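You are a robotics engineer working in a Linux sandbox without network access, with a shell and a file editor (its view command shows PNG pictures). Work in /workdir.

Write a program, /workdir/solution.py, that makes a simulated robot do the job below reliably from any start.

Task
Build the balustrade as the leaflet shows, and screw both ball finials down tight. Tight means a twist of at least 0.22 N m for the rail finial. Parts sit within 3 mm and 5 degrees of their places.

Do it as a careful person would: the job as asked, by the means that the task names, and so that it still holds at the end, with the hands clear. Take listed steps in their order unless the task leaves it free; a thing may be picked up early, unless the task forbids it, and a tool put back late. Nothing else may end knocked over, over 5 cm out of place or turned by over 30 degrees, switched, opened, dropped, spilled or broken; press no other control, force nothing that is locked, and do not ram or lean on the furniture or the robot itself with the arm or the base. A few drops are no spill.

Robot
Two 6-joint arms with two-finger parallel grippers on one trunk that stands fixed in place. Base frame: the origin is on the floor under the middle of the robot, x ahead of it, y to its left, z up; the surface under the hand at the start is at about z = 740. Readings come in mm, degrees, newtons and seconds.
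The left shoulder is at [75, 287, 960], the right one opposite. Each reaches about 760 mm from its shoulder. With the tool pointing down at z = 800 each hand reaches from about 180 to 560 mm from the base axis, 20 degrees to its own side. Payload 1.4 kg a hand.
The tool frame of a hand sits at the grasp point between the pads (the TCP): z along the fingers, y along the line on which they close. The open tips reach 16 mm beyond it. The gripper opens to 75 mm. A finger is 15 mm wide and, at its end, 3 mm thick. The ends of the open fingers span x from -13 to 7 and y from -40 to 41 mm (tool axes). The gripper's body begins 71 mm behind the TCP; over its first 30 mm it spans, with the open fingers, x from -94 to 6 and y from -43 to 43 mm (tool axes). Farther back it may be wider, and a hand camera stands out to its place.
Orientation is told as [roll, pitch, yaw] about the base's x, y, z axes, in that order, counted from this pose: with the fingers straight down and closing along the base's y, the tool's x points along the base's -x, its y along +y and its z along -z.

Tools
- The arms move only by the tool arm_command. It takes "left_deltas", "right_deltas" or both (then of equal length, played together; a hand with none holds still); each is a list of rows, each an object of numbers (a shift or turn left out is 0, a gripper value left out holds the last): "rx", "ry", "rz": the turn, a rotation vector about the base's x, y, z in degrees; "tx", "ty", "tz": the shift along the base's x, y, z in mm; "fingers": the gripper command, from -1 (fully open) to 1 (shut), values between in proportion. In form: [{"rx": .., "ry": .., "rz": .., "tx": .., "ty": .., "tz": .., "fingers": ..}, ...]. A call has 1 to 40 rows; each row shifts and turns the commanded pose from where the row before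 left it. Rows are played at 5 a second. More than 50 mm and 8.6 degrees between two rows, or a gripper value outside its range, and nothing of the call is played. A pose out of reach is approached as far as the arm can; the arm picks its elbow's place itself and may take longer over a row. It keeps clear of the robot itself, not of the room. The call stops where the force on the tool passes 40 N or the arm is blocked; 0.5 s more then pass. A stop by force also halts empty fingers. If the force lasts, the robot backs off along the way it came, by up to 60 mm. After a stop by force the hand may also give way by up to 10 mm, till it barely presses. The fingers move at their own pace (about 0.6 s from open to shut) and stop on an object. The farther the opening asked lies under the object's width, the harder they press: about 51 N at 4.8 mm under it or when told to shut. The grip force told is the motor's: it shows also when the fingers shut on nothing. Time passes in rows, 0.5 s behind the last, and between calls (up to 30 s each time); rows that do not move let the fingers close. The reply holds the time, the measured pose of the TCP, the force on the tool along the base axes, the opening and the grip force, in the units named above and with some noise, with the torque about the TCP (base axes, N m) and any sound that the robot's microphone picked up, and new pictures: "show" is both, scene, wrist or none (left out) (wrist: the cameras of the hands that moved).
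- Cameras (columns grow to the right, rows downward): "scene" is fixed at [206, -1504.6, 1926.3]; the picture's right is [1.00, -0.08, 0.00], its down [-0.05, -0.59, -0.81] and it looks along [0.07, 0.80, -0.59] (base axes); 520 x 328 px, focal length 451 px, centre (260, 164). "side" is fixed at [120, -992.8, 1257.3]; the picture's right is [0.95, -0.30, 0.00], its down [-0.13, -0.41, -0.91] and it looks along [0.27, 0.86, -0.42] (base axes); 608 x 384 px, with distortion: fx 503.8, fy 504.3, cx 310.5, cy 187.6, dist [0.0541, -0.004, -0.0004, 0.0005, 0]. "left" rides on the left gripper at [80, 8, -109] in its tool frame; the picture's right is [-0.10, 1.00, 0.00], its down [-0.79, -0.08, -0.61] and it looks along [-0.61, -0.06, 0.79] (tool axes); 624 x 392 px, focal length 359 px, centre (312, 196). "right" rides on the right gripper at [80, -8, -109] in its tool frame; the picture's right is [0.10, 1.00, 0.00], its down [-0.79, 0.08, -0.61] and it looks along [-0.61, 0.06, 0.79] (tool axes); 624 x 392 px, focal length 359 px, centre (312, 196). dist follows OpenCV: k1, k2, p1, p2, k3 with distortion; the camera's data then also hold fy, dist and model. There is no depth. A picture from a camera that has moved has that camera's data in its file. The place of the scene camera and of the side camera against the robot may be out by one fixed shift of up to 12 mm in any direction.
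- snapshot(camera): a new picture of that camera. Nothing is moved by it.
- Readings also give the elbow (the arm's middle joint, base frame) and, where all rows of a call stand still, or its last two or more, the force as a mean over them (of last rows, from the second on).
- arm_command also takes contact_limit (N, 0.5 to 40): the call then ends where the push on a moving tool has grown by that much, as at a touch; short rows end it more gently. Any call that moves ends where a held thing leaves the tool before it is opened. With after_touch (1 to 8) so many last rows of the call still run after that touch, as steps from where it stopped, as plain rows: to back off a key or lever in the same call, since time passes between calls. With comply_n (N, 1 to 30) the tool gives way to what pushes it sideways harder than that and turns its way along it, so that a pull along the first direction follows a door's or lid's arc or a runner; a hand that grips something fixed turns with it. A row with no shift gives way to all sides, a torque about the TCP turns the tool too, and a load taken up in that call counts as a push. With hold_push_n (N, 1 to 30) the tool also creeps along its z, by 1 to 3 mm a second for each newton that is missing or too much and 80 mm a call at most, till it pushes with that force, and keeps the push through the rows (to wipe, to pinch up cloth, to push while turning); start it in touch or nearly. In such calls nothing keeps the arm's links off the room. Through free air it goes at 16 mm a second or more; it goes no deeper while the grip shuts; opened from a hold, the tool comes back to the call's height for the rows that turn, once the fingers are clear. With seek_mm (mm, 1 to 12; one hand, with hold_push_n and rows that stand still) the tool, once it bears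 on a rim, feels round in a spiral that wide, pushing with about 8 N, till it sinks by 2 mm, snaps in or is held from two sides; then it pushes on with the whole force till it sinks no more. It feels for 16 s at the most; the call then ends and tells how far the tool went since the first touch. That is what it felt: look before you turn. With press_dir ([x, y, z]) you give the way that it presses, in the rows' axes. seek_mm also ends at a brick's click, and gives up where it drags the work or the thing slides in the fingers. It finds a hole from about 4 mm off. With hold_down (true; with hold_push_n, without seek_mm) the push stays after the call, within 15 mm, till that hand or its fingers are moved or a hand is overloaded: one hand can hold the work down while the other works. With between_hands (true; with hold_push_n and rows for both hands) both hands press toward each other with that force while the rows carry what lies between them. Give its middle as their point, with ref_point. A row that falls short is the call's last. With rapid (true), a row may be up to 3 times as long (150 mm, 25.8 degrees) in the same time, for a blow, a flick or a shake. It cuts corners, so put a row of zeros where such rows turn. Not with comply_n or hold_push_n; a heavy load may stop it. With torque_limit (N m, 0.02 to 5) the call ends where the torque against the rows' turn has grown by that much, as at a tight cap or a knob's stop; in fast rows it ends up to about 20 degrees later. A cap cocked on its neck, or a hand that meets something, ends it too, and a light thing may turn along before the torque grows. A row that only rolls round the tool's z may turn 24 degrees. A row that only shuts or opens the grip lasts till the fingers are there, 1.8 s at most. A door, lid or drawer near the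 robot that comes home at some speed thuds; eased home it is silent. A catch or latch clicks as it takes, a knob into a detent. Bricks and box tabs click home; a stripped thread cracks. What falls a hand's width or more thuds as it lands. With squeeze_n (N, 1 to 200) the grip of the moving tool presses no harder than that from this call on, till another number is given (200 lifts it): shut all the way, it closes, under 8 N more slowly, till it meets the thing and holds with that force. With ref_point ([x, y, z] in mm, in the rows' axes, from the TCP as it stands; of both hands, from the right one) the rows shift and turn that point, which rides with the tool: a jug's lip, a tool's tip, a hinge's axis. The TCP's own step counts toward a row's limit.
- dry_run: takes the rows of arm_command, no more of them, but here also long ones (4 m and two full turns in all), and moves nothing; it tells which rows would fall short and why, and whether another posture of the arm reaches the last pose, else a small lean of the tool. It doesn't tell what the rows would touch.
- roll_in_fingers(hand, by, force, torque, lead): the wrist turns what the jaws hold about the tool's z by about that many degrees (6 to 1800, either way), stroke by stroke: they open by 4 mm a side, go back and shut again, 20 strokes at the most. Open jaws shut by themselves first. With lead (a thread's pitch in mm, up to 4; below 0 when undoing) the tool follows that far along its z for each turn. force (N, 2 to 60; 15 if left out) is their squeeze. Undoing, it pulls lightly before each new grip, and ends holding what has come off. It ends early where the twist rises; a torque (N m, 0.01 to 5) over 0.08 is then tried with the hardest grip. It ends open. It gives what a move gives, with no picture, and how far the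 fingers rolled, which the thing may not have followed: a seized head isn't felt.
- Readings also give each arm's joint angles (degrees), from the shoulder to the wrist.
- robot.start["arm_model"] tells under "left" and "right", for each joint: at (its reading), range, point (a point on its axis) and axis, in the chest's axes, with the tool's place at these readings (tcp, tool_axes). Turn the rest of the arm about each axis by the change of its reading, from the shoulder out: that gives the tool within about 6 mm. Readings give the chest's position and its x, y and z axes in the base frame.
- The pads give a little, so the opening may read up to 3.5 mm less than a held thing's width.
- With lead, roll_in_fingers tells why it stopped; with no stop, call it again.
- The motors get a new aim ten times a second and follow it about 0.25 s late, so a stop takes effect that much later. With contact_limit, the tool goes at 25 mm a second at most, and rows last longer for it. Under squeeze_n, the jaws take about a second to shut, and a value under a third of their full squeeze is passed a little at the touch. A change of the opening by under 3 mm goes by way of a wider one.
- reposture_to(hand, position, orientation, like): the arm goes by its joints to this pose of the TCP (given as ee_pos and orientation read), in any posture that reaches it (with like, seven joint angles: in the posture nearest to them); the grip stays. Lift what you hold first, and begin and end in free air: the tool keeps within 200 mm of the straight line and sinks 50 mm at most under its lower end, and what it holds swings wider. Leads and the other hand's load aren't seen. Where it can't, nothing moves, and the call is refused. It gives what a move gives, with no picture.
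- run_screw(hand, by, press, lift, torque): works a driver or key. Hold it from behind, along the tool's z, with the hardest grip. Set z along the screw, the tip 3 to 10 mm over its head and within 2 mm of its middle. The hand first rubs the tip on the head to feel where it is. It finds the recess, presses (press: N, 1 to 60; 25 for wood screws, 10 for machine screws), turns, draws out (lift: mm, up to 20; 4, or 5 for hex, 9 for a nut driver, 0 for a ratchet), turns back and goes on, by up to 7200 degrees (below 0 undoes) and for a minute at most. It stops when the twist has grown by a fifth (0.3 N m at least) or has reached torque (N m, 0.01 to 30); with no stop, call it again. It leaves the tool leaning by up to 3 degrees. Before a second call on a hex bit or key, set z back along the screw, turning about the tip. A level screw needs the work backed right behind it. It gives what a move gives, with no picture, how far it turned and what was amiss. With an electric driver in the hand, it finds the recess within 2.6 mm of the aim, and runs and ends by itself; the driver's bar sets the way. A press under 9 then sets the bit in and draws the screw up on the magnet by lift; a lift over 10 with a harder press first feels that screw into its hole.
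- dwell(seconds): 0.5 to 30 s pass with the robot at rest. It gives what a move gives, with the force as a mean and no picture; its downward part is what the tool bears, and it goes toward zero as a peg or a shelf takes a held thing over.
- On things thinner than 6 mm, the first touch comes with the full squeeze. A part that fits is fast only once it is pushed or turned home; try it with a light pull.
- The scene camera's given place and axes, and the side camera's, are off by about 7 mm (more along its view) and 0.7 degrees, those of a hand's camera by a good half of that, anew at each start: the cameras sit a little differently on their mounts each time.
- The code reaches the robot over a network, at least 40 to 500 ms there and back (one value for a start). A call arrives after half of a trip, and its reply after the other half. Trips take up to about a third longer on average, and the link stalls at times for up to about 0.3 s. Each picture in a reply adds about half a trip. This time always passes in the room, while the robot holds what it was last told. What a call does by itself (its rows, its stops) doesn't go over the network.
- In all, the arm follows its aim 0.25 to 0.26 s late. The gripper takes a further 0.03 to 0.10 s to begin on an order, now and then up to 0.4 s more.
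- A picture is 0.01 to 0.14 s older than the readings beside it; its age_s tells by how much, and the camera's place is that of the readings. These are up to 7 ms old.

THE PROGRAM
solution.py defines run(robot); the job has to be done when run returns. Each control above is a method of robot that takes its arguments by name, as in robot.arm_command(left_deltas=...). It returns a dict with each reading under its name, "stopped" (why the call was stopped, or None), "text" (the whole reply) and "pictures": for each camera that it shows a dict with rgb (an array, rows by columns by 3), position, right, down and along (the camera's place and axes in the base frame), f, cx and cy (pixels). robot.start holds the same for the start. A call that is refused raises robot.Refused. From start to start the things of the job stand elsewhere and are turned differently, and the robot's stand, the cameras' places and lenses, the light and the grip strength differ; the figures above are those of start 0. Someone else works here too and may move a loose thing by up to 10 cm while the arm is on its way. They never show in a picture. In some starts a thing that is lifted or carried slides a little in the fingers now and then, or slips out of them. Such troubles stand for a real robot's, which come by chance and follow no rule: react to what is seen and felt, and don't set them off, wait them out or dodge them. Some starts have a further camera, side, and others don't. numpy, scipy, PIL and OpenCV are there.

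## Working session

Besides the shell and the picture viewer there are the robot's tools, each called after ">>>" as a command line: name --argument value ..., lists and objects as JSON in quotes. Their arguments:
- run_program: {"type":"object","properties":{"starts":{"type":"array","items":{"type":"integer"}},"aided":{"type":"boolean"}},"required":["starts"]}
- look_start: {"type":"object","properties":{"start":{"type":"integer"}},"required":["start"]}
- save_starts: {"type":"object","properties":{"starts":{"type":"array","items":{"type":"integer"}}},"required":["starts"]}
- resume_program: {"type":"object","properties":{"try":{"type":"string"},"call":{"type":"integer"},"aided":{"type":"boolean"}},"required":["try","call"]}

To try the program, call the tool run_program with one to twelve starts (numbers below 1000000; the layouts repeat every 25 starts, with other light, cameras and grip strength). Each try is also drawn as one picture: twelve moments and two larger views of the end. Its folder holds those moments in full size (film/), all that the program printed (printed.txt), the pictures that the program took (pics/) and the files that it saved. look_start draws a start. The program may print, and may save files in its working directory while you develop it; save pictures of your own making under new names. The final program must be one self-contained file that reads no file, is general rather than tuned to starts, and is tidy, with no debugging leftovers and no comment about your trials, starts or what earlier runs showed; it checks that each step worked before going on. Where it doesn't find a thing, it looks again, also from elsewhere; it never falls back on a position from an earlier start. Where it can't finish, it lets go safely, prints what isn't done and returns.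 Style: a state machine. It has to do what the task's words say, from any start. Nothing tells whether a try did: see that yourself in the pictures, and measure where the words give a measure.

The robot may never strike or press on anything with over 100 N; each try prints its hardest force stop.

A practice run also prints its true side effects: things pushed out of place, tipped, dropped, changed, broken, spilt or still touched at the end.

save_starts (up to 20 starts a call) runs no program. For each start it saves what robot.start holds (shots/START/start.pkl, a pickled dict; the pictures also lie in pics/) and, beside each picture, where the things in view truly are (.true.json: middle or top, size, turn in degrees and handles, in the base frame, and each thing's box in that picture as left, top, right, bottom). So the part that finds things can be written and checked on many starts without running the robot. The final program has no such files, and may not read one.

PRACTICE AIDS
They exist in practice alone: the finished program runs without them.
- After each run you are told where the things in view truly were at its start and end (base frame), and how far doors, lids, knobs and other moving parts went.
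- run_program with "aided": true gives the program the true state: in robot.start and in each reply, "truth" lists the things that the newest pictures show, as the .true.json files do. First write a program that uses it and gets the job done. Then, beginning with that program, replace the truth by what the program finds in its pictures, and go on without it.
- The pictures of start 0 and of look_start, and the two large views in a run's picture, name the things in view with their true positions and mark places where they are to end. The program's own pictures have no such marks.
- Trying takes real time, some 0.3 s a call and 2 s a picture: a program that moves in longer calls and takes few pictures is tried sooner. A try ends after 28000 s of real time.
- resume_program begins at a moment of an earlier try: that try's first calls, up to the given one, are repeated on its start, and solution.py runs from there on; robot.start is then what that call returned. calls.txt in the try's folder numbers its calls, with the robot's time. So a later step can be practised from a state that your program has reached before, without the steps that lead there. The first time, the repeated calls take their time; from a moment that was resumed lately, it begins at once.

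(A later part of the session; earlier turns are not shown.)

```bash
cd /workdir; cat nn.py train.py ev.py dev.py; cat e4.py e5.py fake.py; ls lab | head -30; du -sh lab runs; df -h . | tail -1
```

```text
"""numpy nets with their gradients, losses and data: a finder on whole pictures, a gauge on crops"""
import os;os.environ['OPENBLAS_NUM_THREADS']='1'
import numpy as np,cv2,pickle,glob,time,sys
from scipy.linalg.blas import sgemm
cv2.setNumThreads(1)
CL='other table board rest holder leaflet base beam shaft cover sleeve cup bead urn collar finial tip stud shoulder hole eye'.split();NC=len(CL);F=359.4;C=np.array([311.5,195.5]);f4=np.float32
SPAN=np.array([0]*9+[26,25,24,21,31,19,24,15,14,20,14,21.])
def s2d(x,n=2): b,h,w,c=x.shape;return x.reshape(b,h//n,n,w//n,n,c).swapaxes(2,3).reshape(b,h//n,w//n,n*n*c)
def d2s(x,n=2): b,h,w,c=x.shape;return x.reshape(b,h,w,n,n,c//n//n).swapaxes(2,3).reshape(b,n*h,n*w,-1)
def pad(x,d,relu=False):
    b,h,w,c=x.shape;X=np.zeros((b*(h+d)+2*d+2,w+d,c),f4);V=X[d+1:-d-1].reshape(b,h+d,w+d,c)[:,:h,:w]
    if relu: np.maximum(x,0,out=V)
    else: V[:]=x
    return X
def acc(W,X,offs,M,Y):
    ch=max(64,10**6//(W.shape[1]*W.shape[2])//16*16)
    for s in range(0,M,ch):
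        e=min(M,s+ch);y=Y[s:e].T
        for k,o in enumerate(offs): sgemm(1,W[k].T,X[o+s:o+e].T,1,y,overwrite_c=1)
class Net:
    @classmethod
    def size(c): return sum(int(np.prod(s))+s[2] for s in c.SH.values())
    @classmethod
    def split(c,v):
        o={};i=0
        for k,s in c.SH.items(): n=int(np.prod(s));o[k]=(v[i:i+n].reshape(s),v[i+n:i+n+s[2]]);i+=n+s[2]
        return o
    @classmethod
    def init(c,v):
        r=np.random.default_rng(0)
        for k,(w,b) in c.split(v).items(): w[:]=r.normal(size=w.shape)*np.sqrt(2/w.shape[0]/w.shape[1])*(.2 if k[1:]=='2' or k=='out' else .6 if k[:2] in('up','sk') else 1);b[:]=0
    def __init__(s,v): s.P=s.split(v);s.S={};s.g=np.zeros(len(v),f4);s.G=s.split(s.g)
    def refresh(s): s.T={k:np.ascontiguousarray(w.transpose(0,2,1)) for k,(w,b) in s.P.items()}
    def conv(s,k,x,d=1,relu=True):
        W,b=s.P[k];n,h,w,c=x.shape
        if len(W)==1: X=np.maximum(x,0) if relu else np.ascontiguousarray(x);offs=[0];d=0
        else: X=pad(x,d,relu);offs=[(d+1+i*d)*(w+d)+j*d for i in(-1,0,1) for j in(-1,0,1)]
        M=n*(h+d)*(w+d);Y=np.empty((M,len(b)),f4);Y[:]=b;acc(W,X.reshape(-1,c),offs,M,Y);s.S[k]=X,offs,d,relu;return Y.reshape(n,h+d,w+d,-1)[:,:h,:w]
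    def back(s,k,g,need=True):
        X,offs,d,relu=s.S[k];GW,Gb=s.G[k];n,h,w,co=g.shape;c=X.shape[-1];M=n*(h+d)*(w+d);Gp=(pad(g,d) if d else np.ascontiguousarray(g)).reshape(-1,co);o0=offs[len(offs)//2];Xf=X.reshape(-1,c)
        Gb+=np.ones(M,f4)@Gp[o0:o0+M];ch=max(64,10**6//(c*co)//16*16)
        for a in range(0,M,ch):
            e=min(M,a+ch);y=Gp[o0+a:o0+e].T
            for i,o in enumerate(offs): sgemm(1,y,Xf[o+a:o+e].T,1,GW[i].T,trans_b=1,overwrite_c=1)
        if not need: return
        D=np.zeros((M,c),f4);acc(s.T[k],Gp,offs[::-1],M,D)
        if relu: D*=Xf[o0:o0+M]>0
        return D.reshape(n,h+d,w+d,c)[:,:h,:w]
    def res(s,k,x,d=1): return x+s.conv(k+'2',s.conv(k+'1',x,d),d)
    def bres(s,k,g): return g+s.back(k+'1',s.back(k+'2',g))
def encode(L,n=4):
    y=cv2.transform(L,np.full((1,3),1/3));c=cv2.transform(cv2.resize(L,None,fx=.5,fy=.5,interpolation=cv2.INTER_AREA),np.array([[2.5,0,-2.5,-.8],[-3,6,-3,0]]))
    y=s2d(y[None,...,None],n);m=y@np.full((n*n,1),1/n/n,f4)
    return np.concatenate([3*y-2.3*m,s2d(c[None],n//2)],3)
def spoil(im,r):
    if r.random()<.25: im=cv2.GaussianBlur(im,(5,5),r.uniform(.3,.9))
    elif r.random()<.15: im=cv2.addWeighted(im,1.4,cv2.GaussianBlur(im,(5,5),1),-.4,0)
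    gain=np.exp(r.normal(0,.15)+r.normal(0,.035,3));lut=np.log(np.minimum(110*(np.arange(256)[:,None]/110)**np.exp(r.normal(0,.06))*gain,255)+12)-4.5
    if r.random()<.2: k=r.integers(10**5);im=cv2.scaleAdd(NOISE[k:k+im.size].reshape(im.shape),r.uniform(1,3.5),im.astype(f4)).clip(0,255).astype('B')
    return cv2.LUT(im,lut.astype(f4)[None])
NOISE=np.random.default_rng(0).standard_normal(4*10**5,f4)
IJ=[0,1,2,0,0,1],[0,1,2,1,2,2]
def boosts(f):
    b=[v for k,v in eval(os.environ.get('BOOST','{}')).items() if k in f];return float(np.prod(b))
def odd(t,up): return t[0]<17 and abs(t[4:7]@up-(1 if t[0]<16 else np.sign(t[4:7]@up)))>.03
class Data:
    def __init__(s,files):
        s.I=[];inst=[];w=[]
        for f in files:
            fd=os.open(f[:-2]+'bin',os.O_RDONLY);bo=boosts(f)
            for e in pickle.load(open(f,'rb')):
                e['fd']=fd;e['boost']=bo;T=e['T'];n=len(s.I);s.I.append(e)
                for k in np.flatnonzero(e['area']>4):
                    inst.append((n,k));w.append(bo*min(e['area'][k],400)**.5*(2.5 if odd(T[k],e['up']) else 1)*(1.5 if T[k,0] in(17,19,20) else 1)*(e['focus'][k] if 'focus' in e else 1))
        s.inst=np.array(inst);s.cw=np.cumsum(w)/np.sum(w);b=[e['boost'] for e in s.I];s.pw=np.cumsum(b)/np.sum(b)
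    def read(s,e):
        b=np.frombuffer(os.pread(e['fd'],e['n'][0]+e['n'][1],e['at']),'B');return cv2.imdecode(b[:e['n'][0]],cv2.IMREAD_COLOR_RGB),cv2.imdecode(b[e['n'][0]:],0)
    def crop(s,r,n):
        if r.random()<.7:
            i,k=s.inst[np.searchsorted(s.cw,r.random())];e=s.I[i];u=np.clip(e['T'][k,1:3]/max(e['T'][k,3],1)*F,-C+30,C-30)
        else: e=s.I[np.searchsorted(s.pw,r.random())];u=r.uniform(-1,1,2)*(C-60)
        im,ids=s.read(e);sc=np.exp(np.clip(r.normal(0,.13),-.3,.3));a=r.uniform(-np.pi,np.pi) if r.random()<.1 else r.normal(0,.25)
        Q=np.array([[np.cos(a),-np.sin(a)],[np.sin(a),np.cos(a)]])*[r.choice([-1,1]),1];s0=2*u/(1+np.sqrt(1+u@u/F**2))+r.uniform(-.3,.3,2)*n/sc;s0=np.clip(s0,-np.array([295,210])+n/2,np.array([295,210])-n/2)
        def src(g):
            A=(Q/sc).astype(f4);x=g[None]*A[0,0]+(g*A[1,0]+f4(s0[0]))[:,None];y=g[None]*A[0,1]+(g*A[1,1]+f4(s0[1]))[:,None];k=1/np.maximum(1-(x*x+y*y)*f4(.25/F**2),f4(.05));return x*k+f4(C[0]),y*k+f4(C[1])
        g=np.arange(n,dtype=f4)-f4((n-1)/2);im=cv2.remap(im,*src(g),cv2.INTER_LINEAR);g=g[::4]+f4(1.5);x,y=src(g);lab=cv2.remap(ids,x/2-f4(.25),y/2-f4(.25),cv2.INTER_NEAREST)
        T=e['T'].astype(float);D=np.linalg.norm(T[:,1:4],axis=1);d=T[:,1:4]/D[:,None];m=2*F/(1.0001+d[:,2])
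        Y=np.c_[T[:,0],(d[:,:2]*m[:,None]-s0)@Q.T*sc,np.log(m*sc/D*SPAN[T[:,0].astype(int)]/24),e['area']*sc*sc/4]
        return encode(spoil(im,r)),lab,Y.astype(f4),g,e.get('loose',0.)
# the finder's classes: other table board rest holder leaflet frame part tip stud shoulder hole eye
MERGE=np.array([0,1,2,3,4,5,6,6,6]+[7]*7+[8,9,10,11,12,13]);NF=13;SET=np.zeros((2,14,NF),f4)
for k in range(NF): SET[:,k,k]=1;SET[1,k,0]=1 if k<6 else .5
SET[:,NF,:6]=1
class Finder(Net):
    SH={'stem':(9,24,32),'a1':(9,32,32),'a2':(9,32,32),'down1':(1,128,48),'b1':(9,48,48),'b2':(9,48,48),'down2':(1,192,48),'c1':(9,48,48),'c2':(9,48,48),'d1':(9,48,48),'d2':(9,48,48),
     'up2':(1,48,192),'e1':(9,48,48),'e2':(9,48,48),'up1':(1,48,128),'f1':(9,32,32),'f2':(9,32,32),'out':(1,32,16)}
    def forward(s,x):
        a=s.res('a',s.conv('stem',x,relu=False));b=s.res('b',s.conv('down1',s2d(a),relu=False));c=s.res('d',s.res('c',s.conv('down2',s2d(b),relu=False)),2)
        e=s.res('e',b+d2s(s.conv('up2',c,relu=False)));return s.conv('out',s.res('f',a+d2s(s.conv('up1',e,relu=False))),relu=False)
    def backward(s,g):
        f=s.bres('f',s.back('out',g));e=s.bres('e',s.back('up1',s2d(f)));c=s.bres('c',s.bres('d',s.back('up2',s2d(e))))
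        b=s.bres('b',e+d2s(s.back('down2',c)));s.back('stem',s.bres('a',f+d2s(s.back('down1',b))),False)
    data=staticmethod(lambda names:Data([n+'.ix' for n in names]))
    def batch(s,D,r,t,st):
        px=0
        while px<(12+12*t)*176**2:
            n=int(r.choice([144,176,256],p=[.55,.33,.12]));px+=n*n;X,lab,Y,g,loose=D.crop(r,n);o=s.forward(X).reshape(-1,16);w=n//4
            lab=lab.ravel();maybe=lab>>7;k=(lab&127).astype(int);I=np.flatnonzero(k>=32);y=Y[k[I]-32];k[I]=y[:,0];k=MERGE[k]
            z=o[:,:NF];p=np.exp(z-z.max(1,keepdims=True));p/=(p@np.ones(NF,f4))[:,None];S=SET[maybe,k]
            if loose: S[(k<6)|(k==NF),7]=loose
            q=(p+1e-9)*S;u=q@np.ones(NF,f4);q/=u[:,None];wc=np.where(k==6,f4(1.5),f4(1));size=np.maximum(np.maximum(y[:,-1],np.bincount(lab[I]&127,minlength=128)[lab[I]&127]),6);wc[I]=np.clip(25/size**.5,1.2,5)
            G=np.zeros_like(o);G[:,:NF]=(p-q)*(wc*f4(.008))[:,None];st['ce']+=-(np.log(u)*wc).sum(),w*w
            if len(I):
                v=o[I,NF:];wr=np.where(maybe[I],q[I,k[I]],1)*.25/size**.8;R=24*np.exp(y[:,3:4]);e=(16*v[:,:2]+np.c_[g[I%w],g[I//w]]-y[:,1:3])/R;m=np.sqrt((e*e).sum(1,keepdims=True)+.01)
                G[I,NF:]=np.c_[2.5*e/m*np.sqrt(16/R),1.2*np.clip((v[:,2]-y[:,3])/.15,-1,1)]*wr[:,None];wr=wr*(maybe[I]==0);W=wr.sum()
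                st['off']+=wr@np.linalg.norm(e,axis=1),W;st['scale']+=wr@abs(v[:,2]-y[:,3]),W;st['hit']+=wr@(p[I].argmax(1)==k[I]),W
            s.backward(G.reshape(1,w,w,16))
# the gauge: patches of 112 px in which the thing's span is 25.5 px; crops of 48 px in which it is 17 px
PATCH=np.dtype([('kind','i1'),('axis','f4',3),('weight','f4'),('often','f4'),('doubt','f4'),('size','f4'),('at','i8'),('n','i4'),('pic','i4'),('row','i2')])
class Patches:
    def __init__(s,names):
        P=[np.load(n+'.px.npy') for n in names];s.fd=np.concatenate([np.full(len(p),os.open(n+'.pb',os.O_RDONLY)) for n,p in zip(names,P)]);w=np.concatenate([p['often']*boosts(n) for n,p in zip(names,P)]).astype(float);s.I=np.concatenate(P)
        k=s.I['kind'];tot=np.bincount(k,w);w/=np.sqrt(tot[k]);w[k==0]*=.2*w[k>0].sum()/w[k==0].sum();s.cw=np.cumsum(w)/w.sum()
    def read(s,i): return cv2.imdecode(np.frombuffer(os.pread(s.fd[i],s.I['n'][i],s.I['at'][i]),'B'),cv2.IMREAD_COLOR_RGB)
    def crops(s,r,n):
        I=np.searchsorted(s.cw,r.random(n));P=s.I[I];far=r.random(n)<.4;off=r.normal(size=(n,2))*np.where(far,.24,.06)[:,None];ls=np.clip(r.normal(size=n)*np.where(far,.2,.05),-.4,.5);X=[]
        a=np.where(r.random(n)<.3,r.uniform(-np.pi,np.pi,n),r.normal(0,.12,n));Q=np.stack([np.cos(a),-np.sin(a),np.sin(a),np.cos(a)],1).reshape(n,2,2);Q[:,:,0]*=r.choice([-1,1],n)[:,None]
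        for i,q,o,l in zip(I,Q,off,ls):
            A=q.T*1.5*np.exp(-l);im=cv2.warpAffine(s.read(i),np.c_[A,55.5-A@(23.5+17*o)],(48,48),flags=cv2.WARP_INVERSE_MAP|cv2.INTER_LINEAR,borderMode=cv2.BORDER_REFLECT)
            if r.random()<.12:
                c=r.normal(size=2);c=23.5+c/np.linalg.norm(c)*r.uniform(8,26);d=c-23.5;d=d/np.linalg.norm(d)*60;t=d[::-1]*[1,-1];cv2.fillConvexPoly(im,(8*np.array([c,c+d*r.uniform(0,1)+t,c+d*2,c+d*r.uniform(0,1)-t])).astype('i'),(r.uniform(15,55)*np.array([1.08,1,.92])*(r.random()<.75)).tolist(),cv2.LINE_AA,3)
            X.append(spoil(im,r))
        v=P['axis'].copy();v[:,:2]=(Q@v[:,:2,None])[...,0];return encode(np.vstack(X),2).reshape(n,24,24,6),P,off,ls,v
class Gauge(Net):
    SH={'stem':(9,6,32),'a':(9,32,32),'down1':(1,128,48),'b1':(9,48,48),'b2':(9,48,48),'down2':(1,192,64),'c1':(9,64,64),'c2':(9,64,64),'down3':(1,256,48),'gather':(1,432,128),'d1':(1,128,128),'d2':(1,128,128),'out':(1,128,32)}
    def forward(s,x):
        b=s.res('b',s.conv('down1',s2d(s.conv('a',s.conv('stem',x,relu=False)))));c=s.res('c',s.conv('down2',s2d(b),relu=False))
        return s.conv('out',s.res('d',s.conv('gather',s2d(s.conv('down3',s2d(c)),3),relu=False)),relu=False)[:,0,0]
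    def backward(s,g):
        c=s.bres('c',d2s(s.back('down3',d2s(s.back('gather',s.bres('d',s.back('out',g[:,None,None]))),3))));b=s.bres('b',d2s(s.back('down2',c)));s.back('stem',s.back('a',d2s(s.back('down1',b))),False)
    data=Patches
    def batch(s,D,r,t,st):
        for _ in range(4+int(6*t)):
            X,P,off,ls,v=D.crops(r,16);o=s.forward(X);n=np.arange(16);k=np.maximum(P['kind']-8,0);z=o[:,:13];p=np.exp(z-z.max(1,keepdims=True));p/=p.sum(1,keepdims=True)
            S=np.zeros_like(p);S[:,0]=P['doubt'];S[n,k]=1;S[k==0,7]=P['doubt'][k==0];q=(p+1e-9)*S;u=q.sum(1);q/=u[:,None];G=np.zeros_like(o);G[:,:13]=.8*(p-.998*q-.002/13);w=(k>0)*q[n,k]*P['weight']
            e=o[:,13:15]*.2-off;m=np.sqrt((e*e).sum(1)+.012**2);sg=.05*np.exp(np.clip(o[:,15],-2,3));G[:,13:15]=e/m[:,None]*.8*np.clip(.04/sg,.1,1.5)[:,None]**.5;G[:,15]=.12*np.clip(2-m/sg*1.5,-6,2)
            G[:,16]=.35*np.clip((o[:,16]*.2-ls)/.02,-1,1);G[:,13:17]*=w[:,None];w=(k>0)*q[n,k]
            a=o[:,17:23]*.5-v[:,IJ[0]]*v[:,IJ[1]];an=np.linalg.norm(a,axis=1);G[:,17:23]=.9*a/np.hypot(an,.04)[:,None]*w[:,None]
            a=o[:,23:26]*.5-v;G[:,23:26]=.5*a/np.sqrt((a*a).sum(1,keepdims=True)+.2)*(w*np.isin(P['kind'],(10,12,14,19),invert=True))[:,None]
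            s.backward(G);w=w*(P['doubt']==0);W=w.sum();st['ce']+=-np.log(u).sum(),16;st['hit']+=w@(p.argmax(1)==k),W;st['off']+=w@np.linalg.norm(e,axis=1),W;st['scale']+=w@abs(o[:,16]*.2-ls),W;st['axis']+=w@an,W
"""train.py Finder|Gauge out minutes lr [from] ; env DATA (globs), BOOST (dict), PROCS, QUANT (step as share of a layer's spread)"""
from nn import *
import multiprocessing as mp,collections
N=globals()[sys.argv[1]];out,mins,lr=sys.argv[2],float(sys.argv[3]),float(sys.argv[4]);Q=float(os.environ.get('QUANT',0));SIZE=N.size();split=N.split
D=N.data(sorted(f[:-3] for g in os.environ.get('DATA','lab/*.ix').split() for f in glob.glob(g)));print(len(D.I),'items',SIZE,'weights',flush=True)
sh=np.frombuffer(mp.RawArray('f',4*SIZE),f4).reshape(4,SIZE);V,M,S,EMA=sh;steps=mp.RawValue('i',0);lock=mp.Lock()
if len(sys.argv)>5: V[:]=np.load(sys.argv[5])
else: N.init(V)
EMA[:]=V;t0=time.time()
def ortho(A):
    T=A.shape[0]<A.shape[1];A=(A.T if T else A)/(np.linalg.norm(A)+1e-12)
    for _ in range(5): B=A.T@A;A=3.4445*A+A@(-4.775*B+2.0315*B@B)
    return A.T if T else A
def quantised(v):
    v=v.copy()
    for k,(w,b) in split(v).items(): s=w.std()*Q*(.15 if k in('stem','out') else .5 if len(w)==1 else 1);w[:]=np.round(w/s)*s
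    return v
def work(n):
    os.nice(10);r=np.random.default_rng([n,int(t0)]);W=V.copy();net=N(W);st=collections.defaultdict(lambda:np.zeros(2));last=time.time();U=np.zeros(SIZE,f4);gn=None
    while (t:=(time.time()-t0)/60/mins)<1:
        W[:]=quantised(V) if Q else V;net.refresh();net.g[:]=0;net.batch(D,r,t,st);g=net.g;a=float(np.linalg.norm(g));gn=gn or a
        if not np.isfinite(a): continue
        g/=max(a/1.5,gn);gn=.98*gn+.02*min(a,3*gn)
        with lock:
            steps.value+=1;k=steps.value;M[:]=.9*M+.1*g;S[:]=.99*S+.01*g*g
        rate=lr*min(k/100,(1-t)+.005);U[:]=.9*M+.1*g;A=split(U/(np.sqrt(S/(1-.99**k))+1e-9));P=split(V)
        for key,(w,b) in split(U).items():
            b[:]=.5*A[key][1]
            if key=='out': w[:]=.25*A[key][0]
            else: w[:]=ortho(w.reshape(-1,w.shape[2])).reshape(w.shape)*(.2*max(w.shape[0]*w.shape[1],w.shape[2])**.5)+.04*P[key][0]
        with lock: V[:]-=rate*U;EMA[:]+=.01*(V-EMA)
        if n==0 and time.time()-last>max(59,mins*4-2):
            last=time.time();print('%.0f min step %d'%(t*mins,k),*('%s %.4f'%(a,b[0]/b[1]) for a,b in st.items()),flush=True);st.clear();np.save(out,V if Q else EMA)
ps=[mp.get_context('fork').Process(target=work,args=(n,)) for n in range(int(os.environ.get('PROCS',2)))]
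[p.start() for p in ps];[p.join() for p in ps];np.save(out,V if Q else EMA);print('done',steps.value)
"""ev.py files.ix : sighting errors against the labels"""
from lib import *
D=nn.Data(sys.argv[1:]);eye=Eye();rows=[];miss={};false=[];t=time.time();step=int(os.environ.get('STEP',1));CL=nn.CL
for n,e in list(enumerate(D.I))[::step]:
    im,ids=D.read(e);S=eye.read(View(None,im,359.4,None,None),e['up']);T=e['T'];used=set()
    for s in S:
        k=[i for i in range(len(T)) if CL[int(T[i,0])]==s.kind and norm(np.cross(T[i,1:4],s.ray))<12 and T[i,1:4]@s.ray>0]
        if not k: false.append((n,s.kind,round(s.quality,2),s.ray*s.distance));continue
        i=min(k,key=lambda i:norm(np.cross(T[i,1:4],s.ray)));used.add(i);d=norm(T[i,1:4]);a=angle_between(s.axis,T[i,4:7])
        rows.append([T[i,0],d,norm(np.cross(T[i,1:4],s.ray)),s.blur*SPANS[s.kind],np.log(s.distance/d),min(a,180-a),a>90,s.quality,abs(T[i,4:7]@e['up'])<.98 and T[i,0]<19,n,i])
    for i in range(len(T)):
        u=T[i,1:3]/max(T[i,3],1)*359.4
        if e['area'][i]*4>(.5 if 15<T[i,0]<18 else 1.2)*(nn.SPAN[int(T[i,0])]*359/norm(T[i,1:4]))**2 and norm(T[i,1:4])<500 and (abs(u)<[300,185]).all(): miss.setdefault(int(T[i,0]),[]).append(i not in used)
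R=np.array(rows,float);print('per picture %.3f s'%((time.time()-t)/len(D.I)*step))
print('kind n miss | near(<260) mm 50/90/99, err/blur 50/90 | far mm 50/90 | dist% 50/90 | axis 50/90 flips | tilted axis 50/90 | false q>.5')
P=lambda x,*q:np.percentile(x,q).round(1) if len(x) else 0
for k in range(9,21):
    r=R[(R[:,0]==k)&(R[:,7]>.5)];a=r[r[:,1]<260];b=r[r[:,1]>=260]
    print('%-8s %4d %.2f'%(CL[k],len(r),np.mean(miss.get(k,[0]))),P(a[:,2],50,90,99),P(a[:,2]/a[:,3],50,90),P(b[:,2],50,90),P(abs(r[:,4])*100,50,90),P(r[:,5],50,90),'%.2f'%r[:,6].mean(),P(r[r[:,8]>0,5],50,90),sum(f[1]==CL[k] and f[2]>.5 for f in false))
pickle.dump((R,false),open('/tmp/ev.pkl','wb'))
import pickle,os,time
np.set_printoptions(precision=1,suppress=True,linewidth=150)
class Rec:
    def __init__(s,robot): s.r=robot;s.start=robot.start;s.Refused=robot.Refused;s.log=[('start',{},{k:v for k,v in robot.start.items() if k!='pictures'})];s.last=robot.start;s.arms=[]
    def __getattr__(s,n):
        def f(**k):
            r=getattr(s.r,n)(**k)
            q=dict(r);q['pictures']={h:{a:b for a,b in p.items() if a!='rgb'} for h,p in (r.get('pictures') or {}).items()}
            kk={a:(len(b) if 'deltas' in a else b) for a,b in k.items()};kk['cmd']={a.name:a.command.copy() for a in s.arms}
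            s.log.append((n,kk,q))
            if 'clock' in r: s.last=r
            return r
        return f
    def save(s): pickle.dump(s.log,open('log.pkl','wb'))
def truth_solids(T):
    S=[Solid(np.array([400,0,700.]),(900,1200,62))]
    for t in T:
        c=np.array(t['centre']);s=np.array(t['size']);A=about(2,t['yaw'])
        if 'base' in t['name']:
            S+=[Solid(c*FLAT+760*UP,(158,65,20),0,A)]+[cylinder(c+A@[x,0,0],12,209) for x in(-126,126)]
        elif 'top rail' in t['name']: S.append(Solid(c,s/2,0,A))
        elif 'plain' in t['name']: S+=[cylinder(c,8,164),cylinder(c*FLAT+775*UP,45,40)]
        else: S.append(cylinder(c,30,s.max()))
    # leaflet: beyond the right-hand board
    rods=np.mean([t['centre'] for t in T if 'plain' in t['name']],0);A=about(2,45 if rods[1]>500 else 0)
    S.append(Solid(rods*FLAT+A@[185,-706,850],(175,235,35),0,A@about(1,-61)))
    S.append(Solid(rods*FLAT+A@[470,-300,1000],(100,1500,500),0,A))
    return S
def survey_joints(side):
    return np.array([[-10, 10, 5, -20, -30, 85], [25, 0, 20, -25, -40, 105], [0, 0, 5, -15, 5, 10], [-65, 0, 20, -15, 40, -95], [-30, -5, 25, -35, 45, -100], [-10, 25, -25, -15, 0, -105], [20, 20, -15, -10, 20, -105], [20, 30, -20, -10, 40, -80], [40, -10, 15, -10, 5, 0]])*[side,1,1,1,side,side]
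def truth_solids(T):
    S=[Solid(np.array([400,0,700.]),(900,1200,62))]
    for t in T:
        c=np.array(t['centre']);s=np.array(t['size']);A=about(2,t['yaw'])
        if 'base' in t['name']:
            S+=[Solid(c*FLAT+760*UP,(158,65,20),0,A)]+[cylinder(c+A@[x,0,0],12,209) for x in(-126,126)]
        elif 'top rail' in t['name']: S.append(Solid(c,s/2,0,A))
        elif 'plain' in t['name']: S+=[cylinder(c,8,164),cylinder(c*FLAT+775*UP,45,40)]
        else: S.append(cylinder(c,30,s.max()))
    # leaflet: beyond the right-hand board
    rods=np.mean([t['centre'] for t in T if 'plain' in t['name']],0);A=about(2,45 if rods[1]>500 else 0)
    S.append(Solid(rods*FLAT+A@[185,-706,850],(175,235,35),0,A@about(1,-61)))
    S.append(Solid(rods*FLAT+A@[470,-300,1000],(100,1500,500),0,A))
    return S
KNOWN=[]
def known(robot):
    for t in robot.last['truth']:
        if not any(u['name']==t['name'] and norm(np.array(u['centre'])-t['centre'])<15 for u in KNOWN): KNOWN.append(t)
    return KNOWN
def run(robot):
    robot=Rec(robot)
    try: main(robot)
    finally: robot.save()
def main(robot):
    KNOWN.clear();known(robot)
    k=int(os.getcwd().split('start')[-1]);rng=np.random.default_rng(k)
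    L,R=robot.arms=[Arm(robot,h) for h in SIDES];L.other,R.other=R,L
    park=lambda A:np.array([70*A.build.side,-10,-10,-20,0,0.])
    for A in(L,R): A.anchor()
    for A in(L,R):
        A.travel(park(A),truth_solids(known(robot)),fingers=SHUT)
    for A in(L,R):
        S=truth_solids(known(robot))
        for q in survey_joints(A.build.side):
            try: A.travel(q*1.,S,35,rest=1);A.picture()
            except Trouble as e: print(e)
        n=0
        for it in range(200):
            T=known(robot);S=truth_solids(T)
            w=np.array([3.5 if 'base' in t['name'] else 1 for t in T])*[(4 if t['tilt']>5 else 1)*(2 if t['name'] in('top rail','rail finial') else 1) for t in T]
            t=T[rng.choice(len(T),p=w/w.sum())];p=np.array(t['centre'])
            if 'base' in t['name']: p=p*FLAT+about(2,t['yaw'])@[[126,0,940],[-126,0,940],[0,0,780],[63,0,780],[-63,0,780]][rng.integers(5)]
            if 'plain' in t['name']: p=p+70*UP
            if 'top rail' in t['name']: p=p+about(2,t['yaw'])@[rng.choice([-126,0,126]),0,0]
            if norm((p-A.build.root)[:2])>760: continue
            spot=[rng.uniform(-.55,.55),rng.uniform(-.4,-.15)]
            J,eye=A.viewpoints(p,[rng.uniform(130,260) if rng.random()<.7 else rng.uniform(260,400)],[spot],S,38)
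            if not len(J): continue
            cost=np.abs(J-A.goal).max(1)/50+rng.gumbel(size=len(J))*-1+eye[:,2]/100*(rng.random()<.5)
            try: A.travel(J[cost.argmin()],S,38,speed=1.05,rest=1,fingers=rng.choice([-1,-1,-1,1,1,rng.uniform(-1,1)]))
            except Trouble as e: print(e);continue
            A.picture();n+=1
            if n==36: break
        A.travel(park(A),S,35)
def run(robot):
    robot=Rec(robot)
    try: main(robot)
    finally: robot.save()
def main(robot):
    k=int(os.getcwd().split('start')[-1]);import glob
    E=pickle.load(open(glob.glob(f'/workdir/lab/*_start{k}.an')[0],'rb'))['E']
    L,R=robot.arms=[Arm(robot,h) for h in SIDES];L.other,R.other=R,L
    for A,e in zip((L,R),E): A.build=Build(A.build.side,e);A.anchor()
    T0=robot.last['truth'];S=truth_solids(T0)
    L.travel(np.array([70,-10,-10,-20,0,0.]),S)
    def say(tag,name):
        r=robot.last;print(tag,'t%.0f'%r['clock'],R.pose()[0],'lag',R.command-R.joints,'F',r['right_ft_force'],r['right_moment'],'gap',R.gap,[(t['centre'],t['yaw'],t['tilt']) for t in r['truth'] if name in t['name']][:1])
    b=T0[0];B=about(2,b['yaw']);bc=np.array(b['centre'])*FLAT
    if k==15:
        f=np.array([t['centre'] for t in T0 if t['name']=='rail finial'][0]);p=f+5.3*UP;X=tool_axes(-50,0)
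        R.travel(R.build.solve(p+70*UP,X),S,15);R.settle(p+25*UP,X,20*UP);R.slide(p,step=6,rest=1);R.grip(SHUT);say('grip','rail fin')
        R.slide(p+60*UP);s=bc+B@[126,0,0]+(949+28.3)*UP;X=tool_axes(0,0)
        R.travel(R.build.solve(s+30*UP,X),S[:4]);R.picture();print(R.settle(s+5*UP,X,15*UP));say('over','rail fin');R.picture()
        for dz in(-1,-4,-7): R.follow(R.build.solve(s+dz*UP,X)[None],rest=1);say('down','rail fin')
        R.picture()
        for it in range(7):
            r=R.note(robot.roll_in_fingers(hand='right',by=540,lead=1.25,torque=0.3));say('roll','rail fin');print('   ',[l for l in r['text'].split('\n') if not l.startswith(('left_','right_','chest','clock'))])
            if 'rose' in r['text'] or 'tight' in r['text']: break
        R.anchor();R.grip(OPEN);R.picture();R.slide(R.pose()[0]+35*UP)
        X=tool_axes(90,0);p=bc+772*UP+8*EY
        R.travel(R.build.solve(p+165*UP,X),S,10);R.slide(p+40*UP);R.slide(p,step=6,rest=1);say('at','base');R.grip(SHUT);say('grip','base')
        R.slide(p+40*UP,step=5,rest=3);say('lift','base');R.picture()
        R.slide(p+40*UP+[45,0,0],tool_axes(75,0),step=6,rest=2);say('moved','base')
        R.slide(p+[45,0,-1],step=5,rest=2);say('down','base');R.grip(OPEN);R.slide(p+[45,0,40]);say('end','base')
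    else:
        p=bc+B@[126,0,0]+830*UP;az=heading(p-R.build.root);X=tool_axes(az,50);back=-unit(X[:,2]*FLAT)
        R.travel(R.build.solve(p+60*back,X),S,15);R.slide(p,step=8,rest=1);R.grip(SHUT);say('grip','base')
        for d in(15,30,50,70): R.slide(p+d*EY,step=5,rest=1);say('drag y','base')
        R.slide(p+30*EY,step=5,rest=1);say('back y','base')
        for d in(20,40): R.slide(p+30*EY-d*EX,step=5,rest=1);say('drag x','base')
        for d in(10,20,30): R.slide(p+30*EY-40*EX,tool_axes(az+d,50),step=5,rest=1);say('turn','base')
        R.slide(p+30*EY-40*EX+25*UP,step=5,rest=1);say('lift','base');R.slide(p+30*EY-40*EX,step=5,rest=1)
        R.grip(OPEN);R.slide(R.pose()[0]+60*back);say('end','base')
import pickle,sys,numpy as np,importlib.util,json,os,time
from kin import *
class Fake:
    class Refused(Exception): pass
    def __init__(s,n):
        s.start=pickle.load(open(f'/workdir/shots/{n}/start.pkl','rb'));s.start['truth']=json.load(open(f'/workdir/shots/{n}/pics/000_scene.true.json'))['things'];s.st=dict(s.start);s.t=0
        s.pose={h:fk(h,canon(h,s.start[h+'_joint angles'])) for h in('left','right')}
    def arm_command(s,show='none',**k):
        for h in s.pose:
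            for r in k.get(h+'_deltas',[]):
                d=np.array([r.get(x,0) for x in('tx','ty','tz')]);w=[r.get(x,0) for x in('rx','ry','rz')]
                assert np.linalg.norm(d)<=50 and np.linalg.norm(w)<=8.6,(d,w)
                p,R=s.pose[h];s.pose[h]=p+d,rv(w)@R;s.t+=.2
            a=ik(h,*s.pose[h]);g=1 if h=='left' else -1
            s.st[h+'_joint angles']=[-g*a[0],a[1],0,a[2]+90,a[3]+90,g*a[4]+90,g*a[5]];s.st[h+'_ee_pos']=s.pose[h][0].tolist()
        s.t+=.8;s.st['clock']=s.t
        s.st['pictures']=s.start['pictures']
        return dict(s.st)
    def __getattr__(s,n): return lambda **k:dict(s.st)
sp=importlib.util.spec_from_file_location('sol','/workdir/solution.py');m=importlib.util.module_from_spec(sp);sys.modules['sol']=m;sp.loader.exec_module(m)
for n in sys.argv[1:]:
    os.makedirs(f'/tmp/start{n}',exist_ok=True);os.chdir(f'/tmp/start{n}');f=Fake(int(n));t=time.time();m.run(f);print(n,'time',f.t,'cpu',time.time()-t)
009_start0.an
009_start0.ba
009_start0.bin
009_start0.ix
009_start0.pb
009_start0.px.npy
010_start1.an
010_start1.ba
010_start1.bin
010_start1.ix
010_start1.pb
010_start1.px.npy
010_start10.an
010_start10.ba
010_start10.bin
010_start10.ix
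010_start10.pb
010_start10.px.npy
010_start11.an
010_start11.ba
010_start11.bin
010_start11.ix
010_start11.pb
010_start11.px.npy
010_start12.an
010_start12.ba
010_start12.bin
010_start12.ix
010_start12.pb
010_start12.px.npy
478M	lab
1.4G	runs
/dev/vda        252G  3.5G   78G   5% /
```

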